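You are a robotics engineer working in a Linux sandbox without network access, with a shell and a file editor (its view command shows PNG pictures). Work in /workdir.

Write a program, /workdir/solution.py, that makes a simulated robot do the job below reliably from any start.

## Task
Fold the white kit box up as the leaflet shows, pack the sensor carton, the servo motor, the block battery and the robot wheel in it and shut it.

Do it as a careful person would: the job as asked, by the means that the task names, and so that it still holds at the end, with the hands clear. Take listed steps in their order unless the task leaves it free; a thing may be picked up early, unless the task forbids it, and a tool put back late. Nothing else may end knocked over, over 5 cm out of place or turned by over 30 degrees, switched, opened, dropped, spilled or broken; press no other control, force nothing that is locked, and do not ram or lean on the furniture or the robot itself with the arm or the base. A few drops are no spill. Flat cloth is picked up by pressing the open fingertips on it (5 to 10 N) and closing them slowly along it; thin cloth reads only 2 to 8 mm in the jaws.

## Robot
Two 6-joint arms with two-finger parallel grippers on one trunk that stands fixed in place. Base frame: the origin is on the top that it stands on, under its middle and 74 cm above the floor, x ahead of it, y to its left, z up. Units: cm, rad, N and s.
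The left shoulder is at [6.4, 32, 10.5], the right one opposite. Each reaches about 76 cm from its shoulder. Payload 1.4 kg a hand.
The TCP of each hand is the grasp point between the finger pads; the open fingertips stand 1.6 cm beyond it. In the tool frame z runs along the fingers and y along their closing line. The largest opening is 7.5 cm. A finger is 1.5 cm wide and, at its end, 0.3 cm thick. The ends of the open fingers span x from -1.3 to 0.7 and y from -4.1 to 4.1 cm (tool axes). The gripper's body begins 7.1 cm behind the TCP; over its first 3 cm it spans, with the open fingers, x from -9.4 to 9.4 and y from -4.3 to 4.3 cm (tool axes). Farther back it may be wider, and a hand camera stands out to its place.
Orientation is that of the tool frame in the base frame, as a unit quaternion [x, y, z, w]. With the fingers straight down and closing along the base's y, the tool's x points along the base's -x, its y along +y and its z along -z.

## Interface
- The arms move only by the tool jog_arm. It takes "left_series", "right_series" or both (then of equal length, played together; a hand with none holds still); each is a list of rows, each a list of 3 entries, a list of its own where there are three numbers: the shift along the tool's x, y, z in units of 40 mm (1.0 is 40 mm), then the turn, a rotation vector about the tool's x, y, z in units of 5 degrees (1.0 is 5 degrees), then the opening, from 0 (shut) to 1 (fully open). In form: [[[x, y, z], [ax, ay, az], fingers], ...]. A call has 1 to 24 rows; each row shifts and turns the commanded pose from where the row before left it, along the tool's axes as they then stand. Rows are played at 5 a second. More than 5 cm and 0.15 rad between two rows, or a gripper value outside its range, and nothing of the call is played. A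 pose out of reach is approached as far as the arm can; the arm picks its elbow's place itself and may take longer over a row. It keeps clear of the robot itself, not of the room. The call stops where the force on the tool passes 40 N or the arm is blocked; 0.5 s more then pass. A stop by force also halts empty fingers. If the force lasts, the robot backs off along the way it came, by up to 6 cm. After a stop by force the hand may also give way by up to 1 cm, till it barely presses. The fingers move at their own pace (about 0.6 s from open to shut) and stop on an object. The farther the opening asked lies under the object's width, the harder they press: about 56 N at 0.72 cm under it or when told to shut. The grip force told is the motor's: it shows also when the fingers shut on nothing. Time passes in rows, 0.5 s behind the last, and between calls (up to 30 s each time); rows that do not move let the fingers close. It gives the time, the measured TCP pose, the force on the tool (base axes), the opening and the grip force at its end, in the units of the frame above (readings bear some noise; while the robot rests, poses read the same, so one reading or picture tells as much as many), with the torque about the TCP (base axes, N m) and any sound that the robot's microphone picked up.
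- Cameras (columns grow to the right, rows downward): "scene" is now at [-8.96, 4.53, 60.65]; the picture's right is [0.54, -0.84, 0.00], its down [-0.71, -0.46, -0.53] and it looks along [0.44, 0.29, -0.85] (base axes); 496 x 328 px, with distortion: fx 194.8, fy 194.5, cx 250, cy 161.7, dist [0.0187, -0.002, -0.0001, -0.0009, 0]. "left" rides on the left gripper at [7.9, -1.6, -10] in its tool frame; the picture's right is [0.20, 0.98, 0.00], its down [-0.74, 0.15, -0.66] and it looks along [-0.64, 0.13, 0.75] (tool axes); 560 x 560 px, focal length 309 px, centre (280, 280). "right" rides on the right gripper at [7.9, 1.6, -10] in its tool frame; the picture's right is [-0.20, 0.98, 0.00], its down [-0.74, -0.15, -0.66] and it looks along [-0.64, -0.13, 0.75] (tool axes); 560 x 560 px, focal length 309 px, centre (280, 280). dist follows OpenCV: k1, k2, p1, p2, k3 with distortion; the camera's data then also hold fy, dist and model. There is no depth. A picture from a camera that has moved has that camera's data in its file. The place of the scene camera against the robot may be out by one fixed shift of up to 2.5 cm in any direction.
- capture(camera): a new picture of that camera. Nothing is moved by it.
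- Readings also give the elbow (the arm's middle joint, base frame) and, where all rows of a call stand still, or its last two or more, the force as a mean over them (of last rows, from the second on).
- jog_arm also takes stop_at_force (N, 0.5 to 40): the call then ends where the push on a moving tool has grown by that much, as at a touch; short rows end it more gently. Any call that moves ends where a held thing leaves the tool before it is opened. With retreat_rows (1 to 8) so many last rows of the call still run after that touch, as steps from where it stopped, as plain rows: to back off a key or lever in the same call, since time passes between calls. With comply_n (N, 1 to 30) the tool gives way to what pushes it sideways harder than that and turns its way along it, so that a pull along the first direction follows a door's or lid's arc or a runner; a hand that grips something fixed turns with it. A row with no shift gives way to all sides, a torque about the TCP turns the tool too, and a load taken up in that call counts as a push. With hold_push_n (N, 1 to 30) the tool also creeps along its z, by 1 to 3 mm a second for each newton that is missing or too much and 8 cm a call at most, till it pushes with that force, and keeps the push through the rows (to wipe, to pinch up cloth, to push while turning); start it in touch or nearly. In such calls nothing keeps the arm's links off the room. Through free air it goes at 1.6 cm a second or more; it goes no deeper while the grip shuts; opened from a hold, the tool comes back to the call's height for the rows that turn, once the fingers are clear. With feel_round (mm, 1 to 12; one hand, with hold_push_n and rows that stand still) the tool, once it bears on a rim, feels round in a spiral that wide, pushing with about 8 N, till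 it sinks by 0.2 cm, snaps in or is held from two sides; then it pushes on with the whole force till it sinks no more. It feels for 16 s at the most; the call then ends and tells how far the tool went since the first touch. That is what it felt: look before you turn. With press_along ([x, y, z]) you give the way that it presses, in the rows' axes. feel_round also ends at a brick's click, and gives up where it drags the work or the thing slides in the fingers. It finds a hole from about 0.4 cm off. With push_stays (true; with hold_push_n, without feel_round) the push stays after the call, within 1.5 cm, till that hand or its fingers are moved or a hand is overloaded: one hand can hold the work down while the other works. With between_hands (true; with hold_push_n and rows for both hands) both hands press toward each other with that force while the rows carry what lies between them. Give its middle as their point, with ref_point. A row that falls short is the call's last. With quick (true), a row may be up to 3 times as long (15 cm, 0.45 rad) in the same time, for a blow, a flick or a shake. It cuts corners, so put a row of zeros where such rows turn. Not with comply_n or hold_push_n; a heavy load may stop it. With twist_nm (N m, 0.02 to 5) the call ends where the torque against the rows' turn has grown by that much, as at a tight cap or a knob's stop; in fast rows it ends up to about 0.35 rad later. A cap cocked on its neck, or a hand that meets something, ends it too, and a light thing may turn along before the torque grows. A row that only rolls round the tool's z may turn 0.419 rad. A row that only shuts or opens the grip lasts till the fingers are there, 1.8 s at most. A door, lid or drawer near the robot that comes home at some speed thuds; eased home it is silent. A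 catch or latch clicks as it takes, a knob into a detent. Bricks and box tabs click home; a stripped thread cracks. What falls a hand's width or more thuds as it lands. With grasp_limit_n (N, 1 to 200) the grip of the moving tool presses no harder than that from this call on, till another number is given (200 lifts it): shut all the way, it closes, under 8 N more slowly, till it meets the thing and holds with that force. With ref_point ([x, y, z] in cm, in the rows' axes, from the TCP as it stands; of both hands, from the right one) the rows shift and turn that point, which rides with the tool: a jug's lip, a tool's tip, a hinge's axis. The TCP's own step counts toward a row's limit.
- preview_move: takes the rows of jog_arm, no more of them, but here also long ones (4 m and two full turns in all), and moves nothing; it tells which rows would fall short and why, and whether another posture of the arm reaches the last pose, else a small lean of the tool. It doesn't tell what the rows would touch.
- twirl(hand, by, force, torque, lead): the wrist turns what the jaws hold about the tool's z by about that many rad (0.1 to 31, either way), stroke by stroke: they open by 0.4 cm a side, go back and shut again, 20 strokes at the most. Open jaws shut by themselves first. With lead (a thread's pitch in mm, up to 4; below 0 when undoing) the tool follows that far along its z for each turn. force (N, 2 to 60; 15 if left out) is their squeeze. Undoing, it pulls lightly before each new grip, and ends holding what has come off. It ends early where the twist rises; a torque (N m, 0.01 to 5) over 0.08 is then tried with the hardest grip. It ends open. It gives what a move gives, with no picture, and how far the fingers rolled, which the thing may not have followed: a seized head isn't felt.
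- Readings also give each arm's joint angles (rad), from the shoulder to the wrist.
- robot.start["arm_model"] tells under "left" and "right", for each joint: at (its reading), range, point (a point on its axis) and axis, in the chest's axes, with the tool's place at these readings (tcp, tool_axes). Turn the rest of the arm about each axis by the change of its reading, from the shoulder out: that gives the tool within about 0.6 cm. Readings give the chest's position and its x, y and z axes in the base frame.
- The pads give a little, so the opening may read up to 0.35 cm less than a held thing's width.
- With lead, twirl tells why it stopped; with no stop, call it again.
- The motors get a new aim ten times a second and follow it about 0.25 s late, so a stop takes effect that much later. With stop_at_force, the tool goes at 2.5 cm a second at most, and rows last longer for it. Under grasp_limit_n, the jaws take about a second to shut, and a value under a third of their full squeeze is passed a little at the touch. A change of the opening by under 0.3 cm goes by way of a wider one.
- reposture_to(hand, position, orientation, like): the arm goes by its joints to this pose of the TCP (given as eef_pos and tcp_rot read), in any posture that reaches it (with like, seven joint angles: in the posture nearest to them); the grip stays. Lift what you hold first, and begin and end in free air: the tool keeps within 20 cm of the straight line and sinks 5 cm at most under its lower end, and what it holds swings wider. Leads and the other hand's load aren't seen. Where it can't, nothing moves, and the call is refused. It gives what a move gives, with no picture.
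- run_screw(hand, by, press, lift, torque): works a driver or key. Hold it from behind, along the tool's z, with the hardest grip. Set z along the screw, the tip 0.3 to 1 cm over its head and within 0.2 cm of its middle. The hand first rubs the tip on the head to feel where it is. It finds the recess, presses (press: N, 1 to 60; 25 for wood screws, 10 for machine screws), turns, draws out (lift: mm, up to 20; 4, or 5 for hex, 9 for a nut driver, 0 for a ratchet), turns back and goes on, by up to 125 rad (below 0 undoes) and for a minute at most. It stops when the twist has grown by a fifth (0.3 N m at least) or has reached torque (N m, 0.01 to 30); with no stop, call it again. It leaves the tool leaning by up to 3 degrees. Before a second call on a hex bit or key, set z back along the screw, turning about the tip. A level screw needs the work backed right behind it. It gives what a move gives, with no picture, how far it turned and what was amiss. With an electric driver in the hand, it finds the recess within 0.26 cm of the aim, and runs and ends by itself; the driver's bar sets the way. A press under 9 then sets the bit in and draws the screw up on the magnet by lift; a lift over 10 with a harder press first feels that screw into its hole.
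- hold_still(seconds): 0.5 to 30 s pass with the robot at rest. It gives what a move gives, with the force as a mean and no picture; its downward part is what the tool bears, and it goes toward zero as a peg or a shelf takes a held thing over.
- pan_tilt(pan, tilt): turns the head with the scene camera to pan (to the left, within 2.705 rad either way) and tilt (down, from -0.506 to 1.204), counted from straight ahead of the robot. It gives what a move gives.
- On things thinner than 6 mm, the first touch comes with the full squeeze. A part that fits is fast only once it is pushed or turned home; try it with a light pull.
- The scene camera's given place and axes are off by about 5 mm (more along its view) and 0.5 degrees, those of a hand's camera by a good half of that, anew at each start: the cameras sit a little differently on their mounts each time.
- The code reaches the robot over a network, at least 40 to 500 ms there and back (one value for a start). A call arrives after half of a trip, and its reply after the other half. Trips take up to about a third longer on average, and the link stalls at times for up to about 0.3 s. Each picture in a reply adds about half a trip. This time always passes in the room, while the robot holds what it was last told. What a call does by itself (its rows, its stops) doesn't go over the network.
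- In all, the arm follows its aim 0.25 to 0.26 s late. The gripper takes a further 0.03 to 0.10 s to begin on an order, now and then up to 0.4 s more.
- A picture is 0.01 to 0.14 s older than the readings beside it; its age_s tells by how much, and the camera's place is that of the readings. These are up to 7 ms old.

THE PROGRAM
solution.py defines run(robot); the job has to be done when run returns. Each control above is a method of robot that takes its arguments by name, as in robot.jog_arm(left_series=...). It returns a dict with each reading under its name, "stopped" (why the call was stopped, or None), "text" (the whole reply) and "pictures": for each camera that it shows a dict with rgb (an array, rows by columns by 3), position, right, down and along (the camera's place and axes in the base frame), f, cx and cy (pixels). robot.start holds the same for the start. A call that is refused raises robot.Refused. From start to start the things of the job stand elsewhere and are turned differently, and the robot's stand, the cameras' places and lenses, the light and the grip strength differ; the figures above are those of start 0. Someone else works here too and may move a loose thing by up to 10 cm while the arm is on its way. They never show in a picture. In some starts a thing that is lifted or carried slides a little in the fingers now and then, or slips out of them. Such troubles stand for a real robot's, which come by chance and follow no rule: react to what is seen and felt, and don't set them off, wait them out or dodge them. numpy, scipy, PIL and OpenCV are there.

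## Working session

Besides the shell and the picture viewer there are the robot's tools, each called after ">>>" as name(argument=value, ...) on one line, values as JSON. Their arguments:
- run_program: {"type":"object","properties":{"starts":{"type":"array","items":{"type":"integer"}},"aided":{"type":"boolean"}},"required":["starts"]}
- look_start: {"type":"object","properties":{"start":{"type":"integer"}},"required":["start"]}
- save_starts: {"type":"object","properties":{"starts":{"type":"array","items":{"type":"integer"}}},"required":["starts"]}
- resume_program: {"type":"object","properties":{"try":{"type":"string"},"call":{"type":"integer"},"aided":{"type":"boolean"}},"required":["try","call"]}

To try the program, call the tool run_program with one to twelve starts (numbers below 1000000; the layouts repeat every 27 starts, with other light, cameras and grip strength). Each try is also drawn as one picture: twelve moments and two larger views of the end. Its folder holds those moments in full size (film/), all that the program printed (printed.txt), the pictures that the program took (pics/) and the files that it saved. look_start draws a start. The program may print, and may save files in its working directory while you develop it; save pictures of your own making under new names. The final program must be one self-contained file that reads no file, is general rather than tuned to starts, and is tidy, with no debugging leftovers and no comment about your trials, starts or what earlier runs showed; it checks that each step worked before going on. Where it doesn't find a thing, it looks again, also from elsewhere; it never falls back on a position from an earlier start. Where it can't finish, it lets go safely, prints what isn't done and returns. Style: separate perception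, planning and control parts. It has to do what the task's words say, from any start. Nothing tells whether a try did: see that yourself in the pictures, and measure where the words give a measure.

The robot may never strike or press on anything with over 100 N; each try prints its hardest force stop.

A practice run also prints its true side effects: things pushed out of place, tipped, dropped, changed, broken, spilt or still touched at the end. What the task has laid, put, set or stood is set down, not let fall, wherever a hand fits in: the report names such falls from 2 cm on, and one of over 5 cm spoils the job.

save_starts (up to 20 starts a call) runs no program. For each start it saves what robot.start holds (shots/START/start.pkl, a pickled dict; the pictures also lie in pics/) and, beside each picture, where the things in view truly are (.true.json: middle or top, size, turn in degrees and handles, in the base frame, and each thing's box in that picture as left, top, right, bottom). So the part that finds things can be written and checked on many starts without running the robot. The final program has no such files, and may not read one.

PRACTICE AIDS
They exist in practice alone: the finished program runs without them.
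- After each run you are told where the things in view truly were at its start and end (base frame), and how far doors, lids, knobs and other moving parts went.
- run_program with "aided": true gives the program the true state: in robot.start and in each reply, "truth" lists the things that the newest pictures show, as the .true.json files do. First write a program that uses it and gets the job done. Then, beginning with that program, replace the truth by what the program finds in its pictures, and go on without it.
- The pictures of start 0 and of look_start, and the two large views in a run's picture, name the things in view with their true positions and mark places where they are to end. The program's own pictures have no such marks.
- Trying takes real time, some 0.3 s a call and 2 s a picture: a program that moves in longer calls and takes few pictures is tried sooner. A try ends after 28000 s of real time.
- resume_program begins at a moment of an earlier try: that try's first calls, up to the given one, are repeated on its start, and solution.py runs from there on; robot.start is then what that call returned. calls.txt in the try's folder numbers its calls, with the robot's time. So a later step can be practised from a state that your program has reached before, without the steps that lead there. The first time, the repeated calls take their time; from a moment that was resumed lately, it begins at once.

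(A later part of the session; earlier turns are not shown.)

```bash
cd /workdir; sed -n 310,420p src/e_job.py
```

```text
    def withdraw(self):
        """Gets both hands off the card after a move has gone wrong."""
        for hand in sorted(HANDS, key=lambda hand: hand in self.holding):
            self.holding.pop(hand, None)
            for _ in range(3):
                now, width = self.here(hand), self.arms.width(hand)
                wider = FULL_OPENING if self.undone else min(width + 2.5, FULL_OPENING)
                free = now.but(opening=wider if width > 0.15 and hand not in self.arms.carrying else now.opening)
                try:
                    if now.place[2] < 9:
                        self.follow(hand, [now.but(opening=free.opening)] * 3 + between(free, from_above(free, 9)), 200)
                    break
                except Blocked:
                    with contextlib.suppress(Blocked):
                        self.arms.retrace(hand)
        self.estimate.box_may_have_moved(0.6, 0.04)

    def begin(self, task):
        """Picks a hand and an option for a task, sets the other hand, and brings the first one to the card."""
        worth, choice = self.planner.choose(task)
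        if choice is None:
            raise Changed('the hands do not reach it')
        hand, option, hold = choice
        self.choice, self.task = (worth, hand, option), task
        self.planner.distrust(task, hand, option, task.retry_cost)
        if hold is None:
            self.let_go(hand)
            self.park(OTHER[hand])
        else:
            self.hold(OTHER[hand], hold)
        approach, *legs = task.legs(*option)
        self.fly(hand, approach[0])
        self.confirm(hand, task.hinges)
        self.glide(hand, approach)
        self.arms.settle(hand)
        self.note('ready', hand)
        self.undone = task.undone
        return hand, legs

    def expect(self, expected):
        for name, (angle, spread) in expected.items():
            self.estimate.expect(name, angle, spread)

    def end(self, hand, leave, expected):
        self.follow(hand, leave, 200)
        self.undone = {}
        self.estimate.box_may_have_moved(0.3, 0.01)
        self.expect(expected)
        self.survey(hand, expected)
        self.note('left', hand)

    def slide(self, way):
        """Slides the box along a way, or along as much of it as one grip allows."""
        for count in np.unique(np.linspace(len(way), 1, 7).astype(int))[::-1]:
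            task = Slide(self.angles, way[:count])
            if self.planner.choose(task)[0] > -0.3:
                break
        else:
            self.planner.lenience += 0.35
        hand, (grip, carry, leave) = self.begin(task)
        self.follow(hand, grip, 40)
        self.note('gripped', hand)
        self.follow(hand, carry)
        self.follow(hand, leave, 200)
        self.estimate.x[36:] += self.estimate.heading @ task.poses[-1]
        self.planner.forgive()
        self.estimate.box_may_have_moved(0.6, 0.04)
        self.estimate.expect(self.choice[2][0], 88, 4)
        self.survey(hand)
        self.note('slid', hand)

    def make_room(self, tasks):
        """Slides the box to where the first of these tasks, and as many as can be of the next ones, can be done."""
        if self.planner.worth_at(tasks[:1]):
            return
        self.check_tray(self.views_of(self.tray, (0,)))
        moves, best, tried = Moves(self.estimate, self.room), (0, None), 0
        for tried, node in enumerate(itertools.islice(moves.promising(tasks), 60)):
            worths = self.planner.worth_at(tasks, moves.poses[node])
            merit = len(worths) + max(min(worths, default=0), -1.5) / 2
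            best = max(best, (merit, node), key=lambda pair: pair[0])
            if best[0] > len(tasks) + 0.25 - tried / 15 and best[1] is not None:
                break
        goal = best[1]
        self.note('goal %s %.1f %d' % (goal and moves.poses[goal] * [1, 1, 57.3], best[0], tried))
        if goal is None:
            self.planner.lenience += 0.7
            return
        for slides in range(6):
            self.slide(moves.way_to(goal))
            moves = Moves(self.estimate, self.room)
            if moves.apart(moves.now, moves.poses[goal]) < 1.5 + slides:
                return

    # --- folding ---

    def lift_edge(self, task):
        task.press, task.squeeze, task.dip = task.EFFORTS[self.lifts[task.name] % len(task.EFFORTS)]
        self.lifts[task.name] += 1
        hand, (down, touch, firm, lift, leave) = self.begin(task)
        self.follow(hand, down)
        self.follow(hand, touch, 10)
        self.follow(hand, firm)
        self.follow(hand, firm[-1:], task.squeeze)
        self.note('touch', hand)
        self.follow(hand, lift)
        self.note('lifted', hand)
        self.end(hand, leave, task.outcome)

    def bend(self, task):
        """Follows a task's arc, and keeps the card bent for a while so that it springs back less."""
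```

```bash
cd /workdir; sed -n 1,400p src/c_shapes.py
```

```text
# ------------------------------------------------------------------------------------------------------
# The hands' paths for each fold, in the box frame. A path is a list of legs, each a list of stops: the
# first leg leads from a hover to just short of the card, the last one away from it.
# ------------------------------------------------------------------------------------------------------

CREASE = 1.7  # N cm that each cm of a crease resists with, once it is bent by ELASTIC degrees
ELASTIC = 14


def hanging(blades, lean=(0, 0, 0)):
    """Tool axes with the fingers down and their blades toward `blades`; the wrist then leans by `lean` degrees."""
    return from_rotvec(np.radians(skew(Z) @ lean)) @ frame(-Z, skew(Z) @ blades)


def leans(along, across, out):
    """Leans of the wrist along the direction `out` and across it."""
    return [a * out + b * np.cross(Z, out) for a in along for b in across]


def flank(axes, direction, opening, finger):
    """The line along a finger, or along both shut fingers, that leads in this direction.

    Gives its end at the tip, in the tool frame, and its slope toward the tip, in the box frame.
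    """
    points = []
    for z, back, thick in FINGER_SECTIONS[:2]:
        half = np.array([(FINGER_FRONT - back) / 2, thick / (1 + abs(finger)), 0])
        rim = half * (direction @ axes)
        middle = np.array([FINGER_FRONT - half[0], finger * (opening + thick) / 2, z])
        points.append(middle + half * rim / np.hypot(np.linalg.norm(rim), 0.1 * half[0]))
    slope = points[0] - points[1]
    return points[0], axes @ slope / slope[2]


def push_on(name, angles, rim, inward, bite, axes, force=0.0, gap=0.0, opening=0.0, finger=0):
    """A finger on the outside of a panel, `bite` past the place `rim` on its edge (as the blank lies flat)."""
    R, t = placement(name, angles)
    outside = -R[:, 2]
    point, slope = flank(axes, -outside, opening, finger)
    off_face = max(slope @ outside, 0)
    away = unit(outside - slope * off_face / (slope @ slope))
    depth = slope if off_face > 0 else R @ inward + R @ np.cross(inward, Z) * (slope @ R @ np.cross(inward, Z))
    place = R @ [*rim, 0] + t + bite * depth + gap * away
    place[2] = max(place[2], np.clip(0.36 * (R @ [*rim, 0] + t)[2], 0.25, 0.6))
    return Stop(place, axes, opening, point, -force * away)


def tip_on(name, angles, spot, axes, force=0.0, gap=0.0, opening=0.0, finger=0):
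    """A fingertip on the outside of a panel, at this spot (as the blank lies flat)."""
    R, t = placement(name, angles)
    return Stop(R @ [*spot, -gap] + t, axes, opening, flank(axes, R[:, 2], opening, finger)[0], force * R[:, 2])


def pinch_on(name, angles, spot, axes, opening=0.0):
    """The fingertips on both faces of a panel, at this spot (as the blank lies flat)."""
    R, t = placement(name, angles)
    return Stop(R @ [*spot, CARD / 2] + t, axes, opening)


def from_above(stop, height):
    return stop.but(place=stop.place * [1, 1, 0] + max(height, stop.place[2] + 1.5) * Z, force=np.zeros(3))


CORNERS = ('corner', 1), ('corner', -1)
HOLD_SPOTS = {'bottom': ((-4, 0, 2, 4), (-5, 0, 5)), 'front wall': ((9,), (-4, 0, 4)), 'back wall': ((-9,), (-4, 0, 4)),
              'lid': ((-13.5, -17.5, -21), (-4.5, 0, 4.5))}


@functools.cache
def hold_options(name):
    """Where a hand can press the box down by this panel: places, tool axes, points of the tool, and costs.

    The fingertips press on a flat panel or on a corner of the latched front, the sloping backs of the fingers on the loose wall top.
    """
    if name in CORNERS:
        spots, point = [(HALF_LENGTH - 0.3, name[1] * v, WALL + CARD) for v in (5.8, 6.8)], fingertip(0, 0)
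        axes = [hanging(level(yaw), lean) for lean in [a * X + b * name[1] * Y for a in (0, 12, 24) for b in (8, 16, 25, 35, 43)] for yaw in range(0, 360, 30)]
        costs = [0.4 * abs(a[0, 1]) + abs(a[0, 2]) for a in axes]
    elif name == 'wall top':
        spots, point = [(HALF_LENGTH - 0.55, v, WALL + 0.5) for v in (-6.2, -5, -3.5, 3.5, 5, 6.2)], np.array([-1.2, 0, 0.95])
        ways = [(level(yaw + half), sway) for half in (0, 180) for yaw in (-60, -45, -25, 0, 25, 45, 60) for sway in (-25, 0, 25)]
        axes = [turn(way, np.radians(sway)) @ hanging(way, (45 if way[0] < 0 else 39) * way) for way, sway in ways]
        costs = [abs(sway) / 60 + 1 - abs(way[0]) for way, sway in ways]
    else:
        spots, point = list(itertools.product(*HOLD_SPOTS[name], [CARD])), fingertip(0, 0)
        tilts = [0 * X] + [size * level(way) for size in (15, 30, 42) for way in range(0, 360, 30)]
        axes = [hanging(level(yaw), lean) for lean in tilts for yaw in range(0, 360, 45)]
        costs = [0.8 * (1 + a[2, 2]) for a in axes]
    return np.repeat(spots, len(axes), 0), np.tile(axes, (len(spots), 1, 1)), np.tile(point, (len(spots) * len(axes), 1)), np.tile(costs, len(spots))


def hovers(places):
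    """The shifts from places where the box is held down to the stops before them, the farthest first."""
    outward = np.sign(places[..., 1:2]) * Y
    if places[..., 2].max() < 1:
        return [0 * outward + 5.7 * Z, 0 * outward + 0.7 * Z]
    return [4 * outward + 3.2 * Z, 0 * outward + 3.2 * Z, 0 * outward + Z]


def way_into(hold):
    """The stops from a hover to a hold."""
    light = hold.but(force=np.zeros(3))
    return [light.shifted(by) for by in hovers(hold.place)] + [light, hold]


class Task:
    """One piece of work on the box: the options for the working hand, each with a cost, and the path of each.

    `outcome` has the angles that hinges are expected to be left at, with their spreads, and `undone` those that
    they spring to if the work fails. With `holder_moves`, the other hand comes or goes while this one is at its last stop.
    """

    hold_on, hold_force, options, backed, least_worth, touching, hands = (), -20 * Z, (), (), -0.6, BLADE_BALLS, HANDS
    hold_clears, slack, dwell, sequel, partner, retry_cost, crosswise = tuple(PANELS), 0.0, 0, None, (), 0.1, False
    undone, holder_moves, fetching = {}, False, {}

    def __init__(self, angles, name):
        self.name, self.outcome, self.sequels = name, {}, {}
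        self.hinges = next((group for group in HINGE_GROUPS if name in group), ())
        self.angles = self.still = dict(angles)
        self.states, self.near, self.facing = [self.angles], np.zeros(3), np.zeros(3)

    def legs(self, *option):
        raise NotImplementedError

    def box_motion(self, path):
        """How the box is shifted and turned at the stops of a path."""
        return 0 * X, np.eye(3)

    def follow_up(self, kind, *arguments):
        """The task of this kind that goes on from here without a break."""
        if arguments not in self.sequels:
            self.sequels[arguments] = kind(self.angles, *arguments)
        return self.sequels[arguments]

    @property
    def after(self):
        return {**self.angles, **{name: angle for name, (angle, _) in self.outcome.items()}}

    def sweep(self):
        """The corners of the card that it raises."""
        moved = [list(PANELS)[i] for hinge in self.hinges for i in CARRIED[hinge]]
        corners = np.vstack([np.zeros(3)] + [panel.outline @ R[:, :2].T + t for panel, R, t, *_ in raised_panels(self.states + [self.after], moved)])
        return corners[corners[:, 2] > 2]

    def paths(self):
        return [(cost, option, [stop for leg in self.legs(*option) for stop in leg[:-1:3] + leg[-1:]]) for cost, option in self.options]


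# Panels with a free edge: a place on the crease, the way out from it, and how far the edge lies.
LEAVES = {'inner wall': ((11.7, 0), X, 4.7), 'flap': ((-23.63, 0), -X, 3.85)}
LEAVES.update({('side', s): ((0, 8.15 * s), s * Y, 4.69) for s in (1, -1)})
LEAVES.update({('wing', s): ((-18.9, 7.72 * s), s * Y, 3.82) for s in (1, -1)})


def free_to_bend(angles, name):
    """Whether no later fold stands in the way of bending a panel far over."""
    return all(angles[ear, name[1]] < 40 for ear in ('front ear', 'back ear')) if name in WALLS else angles['back wall'] + angles['lid'] < 9


class EdgeLift(Task):
    """One finger pins the card short of a crease while the other lifts the edge beyond it by friction.

    The squeeze that lifts is bounded by the friction of the pinning finger, which therefore presses hard.
    """

    FIRST_PRESS, PUSH, SPAN = 18, 5, 6.9
    EFFORTS = (25, 20, 0.012), (27, 22, 0.03), (26, 17, 0.012), (28, 25, 0.03)  # press, squeeze and dip of the outer finger, try after try
    press, squeeze, dip = EFFORTS[0]
    touching, least_worth, retry_cost = 0, 0, 0.3

    @staticmethod
    def due(angles, name, tries):
        if name == 'inner wall':
            return sum(angles[hinge] for hinge in FRONT_PARTS) < 11 and max(angles[ear] for ear in FRONT_EARS) < 40
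        return angles[name] < 11 and free_to_bend(angles, name)

    def __init__(self, angles, name):
        super().__init__(angles, name)
        crease, self.out, self.length = LEAVES[name]
        self.hinges = ('wall top', name) if name == 'inner wall' else (name,)
        self.start, self.end = max(sum(angles[hinge] for hinge in self.hinges), 0), 43 if name in WALLS else 53
        self.outcome = {hinge: (0.4 * self.end / len(self.hinges), 9) for hinge in self.hinges}
        self.inset = self.SPAN - self.length
        self.anchor = self.near = np.array([*crease, CARD]) - self.inset * self.out
        self.backed, self.still = [self.anchor + self.SPAN * self.out], {**angles, **{hinge: 0 for hinge in self.hinges}}
        free = 3.5 if name in WALLS or name == 'flap' else 1.6
        self.options = [(abs(sway) / 12 + abs(along) / 30, (finger, sway, along))
                        for finger in (1, -1) for sway in (0, -5, 5, -10, 10) for along in (0, -free, free)]

    def edge(self, angle):
        a = np.radians(angle)
        return np.array([self.inset + self.length * np.cos(a), self.length * np.sin(a)]) + CARD / 2 * np.array([np.sin(a), -1 - np.cos(a)])

    def legs(self, finger, sway, along):
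        def stop(tilt, opening, press=0.0, share=0.0, shut=False):
            axes = turn(self.out, np.radians(sway)) @ frame(self.out * np.sin(tilt) - Z * np.cos(tilt), self.out * finger)
            between_tips = finger * opening * share * Y
            return Stop(self.anchor + along * np.cross(Z, self.out) + axes @ between_tips, axes, spans[-1] - 1.2 if shut else min(opening, FULL_OPENING),
                        fingertip(-finger, opening) + between_tips, -press * Z - self.PUSH * shut * self.out)

        flat = np.arctan2(-CARD, self.edge(self.start)[0])
        bite = self.edge(self.start) @ [-np.sin(flat), np.cos(flat)]
        edges = [self.edge(angle) for angle in np.arange(self.start, self.end + 1, 3)]
        tilts = [np.arctan2(e[1], e[0]) - np.arcsin(bite / np.linalg.norm(e)) for e in edges]
        spans = [e @ [np.cos(tilt), np.sin(tilt)] for e, tilt in zip(edges, tilts)]
        ready, seated, free = stop(flat, FULL_OPENING), flat - self.dip, stop(tilts[-1], FULL_OPENING)
        pinned = stop(seated, FULL_OPENING, self.FIRST_PRESS, 0.15)
        gripping = [stop(seated, spans[0], press, 0.15, True) for press in np.linspace(self.FIRST_PRESS, self.press, 3)]
        braced = [pinned.but(force=pinned.force - push * self.out) for push in np.arange(1, self.PUSH + 0.1, 0.8)]
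        return [[ready.shifted(6 * Z), ready.shifted(0.6 * Z)], through([ready.shifted(0.6 * Z), ready, pinned]) + braced, gripping[:1], gripping[1:],
                [stop(tilt, span, self.press, 0, True) for tilt, span in zip(tilts[1:], spans[1:])],
                [stop(tilts[-1], spans[-1] + more, press) for more, press in ((0.3, 20), (0.7, 15), (1.1, 9), (1.1, 4))] +
                [free.shifted(0.3 * Z), free.shifted(4 * Z)]]


class Overbend(Task):
    """Takes a panel that is off the table far past upright, so that it springs back to about upright.

    The flap is only brought upright: it has to keep its spring.
    """

    @staticmethod
    def due(angles, name, tries):
        least = 70 if name in WALLS else (34 if name == 'flap' else 90) - 2 * max(tries - 2, 0)
        return angles[name] < least and free_to_bend(angles, name)

    def __init__(self, angles, name):
        super().__init__(angles, name)
        self.end, self.rest, self.dwell = (139, 83, 22) if name in WALLS else (86, 44, 0) if name == 'flap' else (172, 99, 6)
        self.hold_on = ('bottom' if name in WALLS else 'lid',)
        self.outcome = {name: (self.rest, 12), **{ear: (angles[ear], 5) for ear in FRONT_EARS + BACK_EARS if PANELS[ear].parent == name}}
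        crease, self.out, self.length = LEAVES[name]
        self.width = np.ptp(PANELS[name].outline @ np.cross(self.out, Z)[:2])
        self.near, self.rim = np.array([*crease, 0]), crease + self.length * self.out[:2]
        self.states = [{**angles, name: angle} for angle in np.linspace(angles[name], self.end, 5)]
        scoop = np.interp(angles[name], (12, 45), (28, 15))
        self.options = [(abs(out - scoop) / 40 + abs(across) / 80 + (blades % 180 > 0) / 10, (blades, out, across))
                        for blades in range(0, 181, 45) for out in (8, 18, 28) for across in (-30, -15, 0, 15, 30)]

    def legs(self, blades, out, across):
        def at(angle, **how):
            beside, lean = np.cross(self.out, Z), np.interp(angle, (50, 130), (out, min(out, 15)))
            axes = hanging(turn(Z, np.radians(blades)) @ beside, lean * self.out + across * beside)
            return push_on(self.name, {**self.angles, self.name: angle}, self.rim, -self.out, 1.25, axes, **how)

        start, torque = self.angles[self.name], CREASE * self.width
        levers = (15, 70, 100), (0.6 * self.length, self.length, self.length - 0.9)
        arc = [at(a, force=torque * min(1, 0.25 + (a - start) / max(start, ELASTIC + 0.6 * start)) / np.interp(a, *levers))
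               for a in np.linspace(start, self.end, int((self.end - start) / 8) + 2)]
        back = [at(a, force=torque * share / self.length) for a, share in np.linspace((self.end, 0.7), (min(self.rest + 2, 85), 0), 6)[1:]]
        touch, clear = at(start), at(min(self.rest - 3, 70), gap=0.8).shifted(2 * (self.rest < 60) * self.out)
        ready = touch.shifted(2.2 * self.out)
        return [[from_above(ready.shifted(self.out), 7), ready], between(ready, touch, 0.8), arc, back + [clear, from_above(clear, 7)]]


class EarFold(Task):
    """A fingertip sweeps an ear round. It pushes low and leans off the card, so that the side hardly tilts."""

    hold_force, end = -14 * Z, 162

    @staticmethod
    def due(angles, name, tries):
        return angles[name] < (60 if tries else 68) and angles['front wall' if name in FRONT_EARS else 'back wall'] < 25

    def __init__(self, angles, name):
        super().__init__(angles, name)
        self.mirror, side = np.array([1 if name in FRONT_EARS else -1, name[1], 0]), ('side', name[1])
        self.outcome = {name: (84, 12), side: (angles[side], 6)}
        self.states = [{**angles, name: angle} for angle in np.linspace(angles[name], self.end, 6)]
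        self.hold_on, self.near = ('bottom', 'back wall' if self.mirror[0] > 0 else 'front wall'), 3 * self.mirror
        self.facing = self.mirror * X
        self.options = [(np.linalg.norm(lean) / 50 + abs(blades) / 200, (blades, lean))
                        for blades in (0, 15, -15) for lean in leans((-10, 5, 20), (-15, 0, 15), X)]

    def legs(self, blades, lean):
        def at(angle, **how):
            angles, toward, leaning = {**self.angles, self.name: angle}, level(blades) * self.mirror, lean * self.mirror
            outside = -placement(self.name, angles)[0][:, 2]
            overhang = np.degrees(np.arctan(flank(hanging(toward, leaning), -outside, 0, 0)[1] @ outside))
            leaning = leaning + max(0, overhang + np.interp(angle, (50, 90, 140), (6, -6, 2))) * unit(outside * [1, 1, 0])
            return tip_on(self.name, angles, (10.8, 8.85) * self.mirror[:2], hanging(toward, leaning), **how)

        start, rest = self.angles[self.name], max(self.end / 2, self.angles[self.name])
        arc = [at(a, force=a / 60) for a in np.linspace(start, self.end, int((self.end - start) / 9) + 2)]
        ready, clear = at(start, gap=1.3), at(rest - 10, gap=0.6)
        return [[from_above(ready, 7), ready], arc, [at(a) for a in np.linspace(self.end - 10, rest, 7)] + [clear, from_above(clear, 7)]]


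class FrontRoll(Task):
    """Rolls front wall, wall top and inner wall up over the ears, and squeezes them into a double wall.

    Once the front wall stands, one finger pushes the inner wall over and down while the other comes to back the front wall.
    An inner wall that has been bent before is too limp to raise the front wall by; then the backing finger raises that.
    """

    hold_on, hold_force, least_worth, crosswise = ('bottom',), -22 * Z, -0.7, True
    undone, holder_moves = {'front wall': (55, 15), 'wall top': (30, 15), 'inner wall': (65, 15)}, True
    # The leading fingertip's u and z, the share of the lean that is left, the opening, and the push along u and z.
    OVER_AND_DOWN = ((5.6, 7.5, 1, 4.4, -4, -1.5), (4.8, 7.0, 1, 4.2, -3.5, -4), (4.2, 6.3, 1, 3.7, -2.7, -5.5), (3.8, 5.3, 1, 3.5, -2, -7),
                     (3.7, 4.2, 0.9, 3.8, -1.5, -8), (4.0, 3.1, 0.5, 3.2, -0.5, -7), (4.7, 2.2, 0.1, 2.2, 0, -3))

    @staticmethod
    def due(angles, name, tries):
        return angles['front wall'] < 75 or angles['wall top'] + angles['inner wall'] < 150

    def __init__(self, angles, name):
        super().__init__(angles, name)
        self.outcome = {'front wall': (90, 2), 'wall top': (82, 3), 'inner wall': (97, 3), **dict.fromkeys(WALLS + FRONT_EARS, (89, 2))}
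        self.still, self.limp = {**angles, **dict.fromkeys(FRONT_PARTS, 0)}, angles['wall top'] + angles['inner wall'] > 50
        self.states, self.near = [self.raised(wall) for wall in np.linspace(angles['front wall'], 90, 5)], np.array([-4, 0, 0])
        self.options = [(abs(v) / 3 + (across / 35) ** 2 + cost, (blades, v, out, across)) for blades in (1, -1) for v in (-2, 0, 2)
                        for out, cost in (((40, 0), (33, 0.3)) if self.limp else ((28, 0), (20, 0.2))) for across in (-30, -15, 0, 15, 30)]

    def sequel(self, hand, option):
        return self.follow_up(FrontLatch, hand, *option[:2])

    def raised(self, wall):
        give = min((wall - self.angles['front wall']) / 2, 8 * (not self.limp))
        return {**self.angles, 'front wall': wall, **{name: self.angles[name] + give for name in FRONT_PARTS[1:]}}

    def legs(self, blades, v, out, across):
        def axes(share):
            return hanging(blades * Y, share * out * X + across * Y)

        def at(wall, **how):
            if self.limp:
                rim = np.interp(self.angles['wall top'] + self.angles['inner wall'], (65, 100), (11.9, 10.9))
                return push_on('front wall', self.raised(wall), (rim, v), -X, 0.85, axes(1), opening=FULL_OPENING, finger=-finger, **how)
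            return push_on('inner wall', self.raised(wall), (16.4, v), -X, np.interp(wall, (10, 50), (1.3, 2)), axes(1),
                           opening=np.interp(wall, (20, 60), (0, 4.4)), finger=finger, **how)

        finger, start, end = -int(np.sign(axes(1)[0, 1])), self.angles['front wall'], 90 if self.limp else 84
        up = [at(wall, force=np.interp(wall - start, (0, 8, 70), (1.5, 4, 3)) + self.limp * (wall - start) / 10)
              for wall in np.linspace(start, end, int(abs(end - start) / 5) + 2)]
        over = [Stop((u, v, z), axes(share), opening, fingertip(finger, opening), (along, 0, down))
                for u, z, share, opening, along, down in self.OVER_AND_DOWN if self.limp or u < max(up[-1].place[0], 4.75)]
        if self.limp:
            up += [up[-1].but(opening=opening, point=up[-1].point + finger * (FULL_OPENING - opening) / 2 * Y) for opening in np.linspace(7, 3.8, 9)]
            over = [stop.but(force=stop.force - 5 * X) for stop in over[3:]]
        ready = at(start, gap=2.2)
        return [[from_above(ready, 7 + 2 * self.limp), ready], [at(start, gap=1.1)] + up + through(up[-1:] + over, 0.6),
                [FrontLatch.pinch(blades, v, across)] * 3]


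class FrontLatch(Task):
    """One hand keeps the double wall together while the other presses its top down, till the tabs catch."""

    hold_on, hold_force, hold_clears, holder_moves = ('wall top',), -28 * (Z + 0.2 * X), WALLS + BACK_EARS, True

    def __init__(self, angles, hand, blades, v, across=0):
        super().__init__({**angles, **dict.fromkeys(FRONT_PARTS, 90)}, 'wall top')
        self.still, self.near, self.hands = {}, HALF_LENGTH * X, (hand,)
        self.options = [(abs(lean - across) / 80, (blades, v, lean)) for lean in (-40, -30, -15, 0, 15, 30, 40)]

    @staticmethod
    def pinch(blades, v, across):
        return Stop([HALF_LENGTH - 0.36, v, 2.2], hanging(blades * Y, across * Y), 0.0)

    def legs(self, *option):
        return [[self.pinch(*option)]]


class LidLift(Task):
    """Takes a standing wing between the fingers and lifts the lid by it, so far that it stays off the table.

    Where the hand turns less than the lid does, the wing pivots between the pads.
    """

    hold_on, hold_force = ('bottom',), -22 * Z
    options = [((first - last) / 70, (s, first, last)) for s in (1, -1) for first in (-40, -25, -10, 5) for last in {first, -40, -55} if last <= first]

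    @staticmethod
    def due(angles, name, tries):
        return angles['back wall'] < 11

    def __init__(self, angles, name):
        super().__init__(angles, name)
        self.near, self.outcome = np.array([-3, 0, 0]), {'back wall': (20, 8), 'lid': (1, 5)}
        self.states = [{**angles, 'back wall': wall, 'lid': lid} for wall, lid in np.linspace((angles['back wall'], angles['lid']), (48, 7), 11)]

    def legs(self, s, first, last):
        stops, bend = [], {('wing', s): np.clip(self.angles['wing', s], 90, 105)}
        for angles, lean in zip(self.states, np.radians(np.linspace(first, last, len(self.states)))):
            wing = placement(('wing', s), {**angles, **bend})[0]
            axes = frame(wing @ [-np.sin(lean), -s * np.cos(lean), 0], -s * wing[:, 2])
            lift = placement('lid', angles)[0][:, 2] * min(len(stops), 2.5)
            stops.append(pinch_on(('wing', s), {**angles, **bend}, (-18.5, 9.2 * s), axes).but(force=lift))
        ready, rest = stops[0].but(opening=3.0), stops[4].but(force=np.zeros(3))
        free = rest.but(opening=3.0)
        return [[from_above(ready, 7), ready], stops[:1] * 2, stops, stops[-2:4:-1] + [rest, free, free, free.backed(5)]]


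class LidSwing(Task):
    """A finger behind the lid brings the back wall upright and swings the lid on, till both have turned by `end`.
```

```bash
cd /workdir; sed -n 400,667p src/c_shapes.py
```

```text
    It pushes upward as much as it can: a level push would bend the lid's crease before that of the back wall.
    """

    hold_on, dwell, crosswise = ('bottom',), 6, True
    options = [(abs(v) / 10 + abs(across) / 60 + abs(out - 42) / 50 + (blades % 180 > 0) / 5, (blades, v, out, across))
               for blades in range(0, 181, 45) for v in (-4, 0, 4) for out in (30, 42) for across in (-35, -18, 0, 18, 35)]

    @staticmethod
    def due(angles, name, tries):
        return angles['back wall'] < 33

    def __init__(self, angles, name, end=106):
        super().__init__(angles, name)
        self.outcome = {'back wall': (45, 10), 'lid': (3, 8)}
        self.start, self.end, self.near = angles['back wall'] + angles['lid'], end, np.array([-2, 0, 0])
        self.states = [self.swung(total) for total in np.linspace(self.start, end, 16)]
        self.still = {**angles, 'flap': 100} if self.start < 60 else {**angles, 'back wall': 0, 'lid': 0}

    def swung(self, total):
        wall = min(total - self.angles['lid'] - min((total - self.start) / 2, 8), 90)
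        return {**self.angles, 'back wall': wall, 'lid': total - wall}

    def at(self, total, option, **how):
        blades, v, out, across = option
        axes = hanging(turn(Z, np.radians(blades)) @ Y, -np.interp(total, (70, 110), (out, 30)) * X + across * Y)
        stop = push_on('lid', self.swung(total), (-23.63, v), X, np.interp(total, (20, 85), (2.2, 5)), axes, **how)
        return stop.shifted((v - stop.place[1]) * Y)

    def arc(self, start, end, option, **how):
        return [self.at(total, option, **how) for total in np.linspace(start, end, int(abs(end - start) / 4) + 2)]

    def approach(self, option):
        ready = self.at(self.start, option, gap=1.3)
        clear = ready.backed(np.interp(self.start, (50, 90), (4, 1)))
        return [from_above(clear, 7), clear, ready]

    def legs(self, *option):
        clear = self.at(45, option, gap=1.5)
        return [self.approach(option), self.arc(self.start, self.end, option, force=2),
                self.arc(self.end, 45, option)[1::2] + [clear, clear.backed(5)]]


def over_lid(blades, across, back):
    """Tool axes with the blades along the lid's hinge, and the wrist leaning along it and backward by so many degrees."""
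    return turn(Y, -np.radians(back)) @ hanging(blades * Y, -across * blades * Y)


class LidShut(LidSwing):
    """The leading finger of the open hand swings the lid on, till the hand that holds a corner down has to make way.

    A lid that has been shut before is pushed next to its hinge till the back wall stands, or its wings would land on the ears.
    """

    hold_on, hold_force, hold_clears, dwell = CORNERS, -22 * Z - 4 * X, LID_PARTS, 4
    undone, holder_moves = {name: (angle, 12) for name, angle in SPRUNG_LID.items()}, True
    options = [(abs(v) / 8 + abs(across) / 60 + abs(out - 42) / 50, (blades, v, across, out))
               for blades in (1, -1) for v in (-3, 0, 3) for across in (-18, 0, 18, 33) for out in (30, 42)]

    @staticmethod
    def due(angles, name, tries):
        return angles['back wall'] + angles['lid'] < 171

    def __init__(self, angles, name):
        super().__init__(angles, name, max(angles['back wall'] + angles['lid'], 180 - Tucking.AJAR))
        self.outcome, self.sprung = {'back wall': (87, 3), 'lid': (92, 6), 'flap': (88, 4)}, angles['lid'] > 25
        self.states += [{**state, 'flap': 0} for state in self.states[8:]]
        self.still = {**angles, 'back wall': 0, 'lid': 0}

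    def sequel(self, hand, option):
        return self.follow_up(LidPress, hand, *option[:3])

    def at(self, total, option, **how):
        blades, v, across, out = option
        axes = over_lid(blades, across, np.interp(total, (70, 110, 135, 154), (out, 30, 30, 38)))
        bite = np.interp(total, *(((144, 154), (11, 7.1)) if self.sprung else ((20, 85, 105, 150), (2.2, 5, 5, 7.1))))
        opening = np.interp(total, (110, 140), (4.5 if self.sprung else FULL_OPENING, FULL_OPENING))
        stop = push_on('lid', self.swung(total), (-23.63, v), X, bite, axes, opening=opening, finger=int(np.sign(axes[0, 1])), **how)
        force = stop.force * np.interp(total, (90, 120, 154), (1, 1.5, 2)) + np.linalg.norm(stop.force) * (bite > 9) * X
        return stop.but(force=force).shifted((v - stop.place[1]) * Y)

    def legs(self, *option):
        arc = self.arc(self.start, self.end, option, force=2.2)
        return [self.approach(option), arc[:1] + through(arc, 1.2)]


class Tucking(Task):
    """What both hands go by while the flap is tucked in. The flap holds the lid shut by its spring, so it is bent no farther than it has to be."""

    AJAR, LOWERED, FOLDED, ENTERED = 26, 20, 24, 12  # the lid's tilt, step by step
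    TUCKED, SQUEEZE, PUSH = 83, 9, 17  # the flap's slope as it enters, the force that takes it there, and that on the lid

    def __init__(self, angles, hand, v):
        super().__init__(angles, 'lid')
        self.hands, self.v, self.flap = (hand,), v, np.clip(angles['flap'], 35, 60)
        self.still = self.ajar(self.LOWERED, self.flap)

    def ajar(self, tilt, flap=90):
        return {**self.angles, 'back wall': 89, 'lid': 91 - tilt, 'flap': flap}

    def course(self):
        """The states of the box, each with the squeeze between the hands and the push on the lid.

        First the flap is folded in, then it goes down, and then the squeeze ends.
        """
        folded = self.FOLDED, self.FOLDED + self.TUCKED, self.SQUEEZE, 7
        entered = self.ENTERED, self.ENTERED + self.TUCKED, self.SQUEEZE, self.PUSH
        legs = ([*np.linspace((self.LOWERED, self.flap, 0.5, 4), folded, 14), folded], np.linspace(folded, entered, 12),
                np.linspace(entered, (*entered[:2], 1, 12), 10))
        return [[(self.ajar(tilt, flap), *forces) for tilt, flap, *forces in leg] for leg in legs]


class LidPress(Tucking):
    """The hand straddles the lid's hinge: one finger keeps the lid down, the other keeps the back wall from springing back."""

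    SPAN, BACKED_AT = 5.9, (-6.85, 3.5)
    options = [(0, ())]

    def __init__(self, angles, hand, blades, v, across):
        super().__init__(angles, hand, v)
        self.way = blades, across

    def sequel(self, hand, option):
        tuck = self.follow_up(FlapTuck, OTHER[hand], self.v)
        _, _, folding, entering, *_ = self.legs()
        tuck.partner = folding[::6] + entering[4::5]
        return tuck

    def legs(self):
        def at(angles, squeeze=0.0, down=0.0, opening=self.SPAN):
            lean = 105 - angles['lid']
            axes, (along, up, _) = over_lid(*self.way, lean), self.SPAN * level(lean)
            return Stop((self.BACKED_AT[0] + along, self.v, self.BACKED_AT[1]), axes, opening,
                        fingertip(np.sign(axes[0, 1]), opening) - up * axes[2], squeeze * X - down * Z)

        ajar, entered, shut = self.ajar(self.AJAR), self.ajar(self.ENTERED), self.ajar(0)
        free = at(self.ajar(8), opening=FULL_OPENING).shifted(-0.4 * X)
        return [[at(ajar, 4, 3.5, opening) for opening in np.linspace(FULL_OPENING, self.SPAN, 4)] + [at(ajar, squeeze, 3.5) for squeeze in (4, 4, 0.5)],
                between(at(ajar, 0.5, 3.5), at(self.still, 0.5, 3.5), 1, 0.03), *([at(*step) for step in leg] for leg in self.course),
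                between(at(entered, 2, 11), at(shut, 2, 7), 0.2, 0.03),
                between(at(shut, 2, 5), at(shut), 0.2) + [free, free, free.shifted(3 * Z - 9 * X)]]


class FlapTuck(Tucking):
    """The flat of the shut fingers folds the flap in by its edge, and guides it down behind the front wall."""

    LOWEST = 5.5
    options = [(abs(across - 10) / 80, (blades, across)) for blades in (1, -1) for across in (-5, 5, 15, 30)]

    def legs(self, blades, across):
        def at(angles, squeeze=0.0, down=0.0):
            R, t = placement('flap', angles)
            u, _, z = R @ [-27.48, 0, 0] + t
            return Stop((u + 0.3, self.v, max(z - 1.1, self.LOWEST)), over_lid(blades, across, -2), 0.0, force=(-squeeze, 0, 0.2 * squeeze * (down > 9)))

        ready, (folding, entering, easing) = at(self.still).shifted(1.6 * X), ([at(*step) for step in leg] for leg in self.course)
        hover = from_above(ready.shifted(X), 9.5)
        return [[hover, ready], folding, entering, easing + [easing[-1].shifted(3 * X + Z), hover]]


class Slide(Task):
    """Takes a wall between the fingers and slides the box through these poses, given in its own present frame."""

    def __init__(self, angles, poses, walls=(*WALLS, 'front wall')):
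        super().__init__(angles, 'box')
        self.poses, self.still = poses, {name: angles[name] for name in LID_PARTS if angles['back wall'] > 9}
        walls = [name for name in walls if angles[name] > 60]
        self.options = [(abs(lean) / 40 + 1.2 * (name == 'front wall'), (name, blades, lean))
                        for name in walls for blades in (1, -1) for lean in (-30, -15, 0, 15, 30)]

    def box_motion(self, path):
        spins = np.array([stop.axes @ path[0].axes.T for stop in path])
        return ([stop.place for stop in path] - spins @ path[0].place)[:, None] * [1, 1, 0], spins

    def legs(self, name, blades, lean):
        along, middle = (Y, (HALF_LENGTH - 0.35) * X) if name == 'front wall' else (X, name[1] * (HALF_WIDTH + 0.1) * Y)
        grip = Stop(middle + 2.4 * Z - blades * along, hanging(blades * along, lean * along), 0.0)
        lift = -0.1 if name == 'front wall' else 0.2  # a pull on the front wall would draw its tabs
        way = [grip.seen_from(np.array([u, v, lift]), turn(Z, yaw)) for u, v, yaw in self.poses]
        ready, down = grip.but(opening=4.0), way[-1].shifted(-max(lift, 0) * Z)
        free = down.but(opening=3.5)
        return [[from_above(ready, 7), ready], [grip, grip], through([grip] + way, 1.5, 0.08) + [down], [free, free, from_above(free, 7)]]


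class Square(Slide):
    """Sets a side upright by shutting the fingers on it."""

    @staticmethod
    def due(angles, name, tries):
        return abs(angles[name] - 90) > (13 + 2 * tries if tries else 5) and angles['front wall'] < 65

    def __init__(self, angles, name):
        super().__init__({**angles, name: 90}, np.zeros((1, 3)), [name])
        self.name, self.outcome = name, {name: (87, 4)}


class Part:
    """A part to pack, as last seen: the middle of its underside and its axes, length first, in the base frame."""

    def __init__(self, name, place, yaw):
        self.name, self.place, self.axes = name, np.array(place, float), turn(Z, yaw)
        self.size, self.slot = (np.array(values) for values in PARTS[name])
        self.round = self.size[0] == self.size[1]

    def seen_at(self, place, yaw):
        """The same part at a new place, and by how much it has turned; a half turn makes no difference."""
        before = np.arctan2(self.axes[1, 0], self.axes[0, 0])
        turned = 0 if self.round else (yaw - before + np.pi / 2) % np.pi - np.pi / 2
        return Part(self.name, place, before + turned), abs(turned)

    def packed(self, origin, heading):
        """Whether it lies in the box, clear of where the wings and the flap go."""
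        rim = self.place + 2.4 * np.array([level(a) for a in range(0, 360, 30)]) if self.round else self.corners()
        u, v, _ = ((rim - origin) @ heading).T
        return -6.6 < u.min() and u.max() < 5.2 and abs(v).max() < 7.3

    def across(self, yaw):
        return self.size[0] if yaw % 180 else self.size[1]

    def narrowest(self, yaw):
        """The least that the fingers may span on it: they can miss the servo's thin flange."""
        return self.across(yaw) - 1.45 * (self.name == 'servo motor' and yaw % 180 > 0)

    def grip(self, yaw, lean):
        """The stop that takes it, in its own frame, with the fingers still open."""
        return Stop(0.45 * Z, hanging(level(yaw), lean * level(yaw)), min(self.across(yaw) + 2.4, FULL_OPENING))

    def corners(self):
        return self.place + block(self.size) @ self.axes.T


class Pack(Task):
    """Sets a part down at its place in the box, with its length across the box."""

    HEIGHT, touching, least_worth, slack = 7.6, 0, -0.6, 0.6

    def __init__(self, angles, part, hand, grips):
        super().__init__(angles, part.name)
        self.part, self.hands = part, (hand,)
        turns = range(0, 360, 30) if part.round else (90, 270)
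        self.options = [(cost + 0.3 * abs(level(yaw + by)[1]), (yaw, lean, by)) for cost, (yaw, lean), _ in grips for by in turns]
        self.fetching = {option: balls for _, option, balls in grips}

    def legs(self, yaw, lean, by):
        grip = self.part.grip(yaw, lean)
        free = grip.seen_from(np.array([*self.part.slot, CARD]), turn(Z, np.radians(by))).but(opening=self.part.across(yaw) + 0.7)
        down = free.but(opening=self.part.narrowest(yaw) - 1.4)
        return [[from_above(down, self.HEIGHT), down.shifted(1.2 * Z)], through([down.shifted(1.2 * Z), down, down.but(force=-3 * Z)], 0.4),
                [down, free, free, free, from_above(free, self.HEIGHT)]]


# The folds before packing, stage by stage. The panels of one stage may be taken in any order.
STAGES = ((WALLS, (EdgeLift, Overbend)), (('inner wall',), (EdgeLift,)), (FRONT_EARS + BACK_EARS, (EarFold,)), (WALLS, (Square,)),
          (('front wall',), (FrontRoll,)), (LID_EDGES, (EdgeLift, Overbend)), (('back wall',), (LidLift, LidSwing)))


LAST_STAGE = ('lid',), (LidShut,)


def agenda(angles, stages, first, tries):
    """The tasks that are left of these stages, beginning with the panel `first`."""
    for names, kinds in stages:
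        for name, kind in itertools.product(sorted(names, key=lambda name: name != first), kinds):
            if kind.due(angles, name, tries[kinds, name]):
                task = kind(angles, name)
                angles = task.after
                yield task
```

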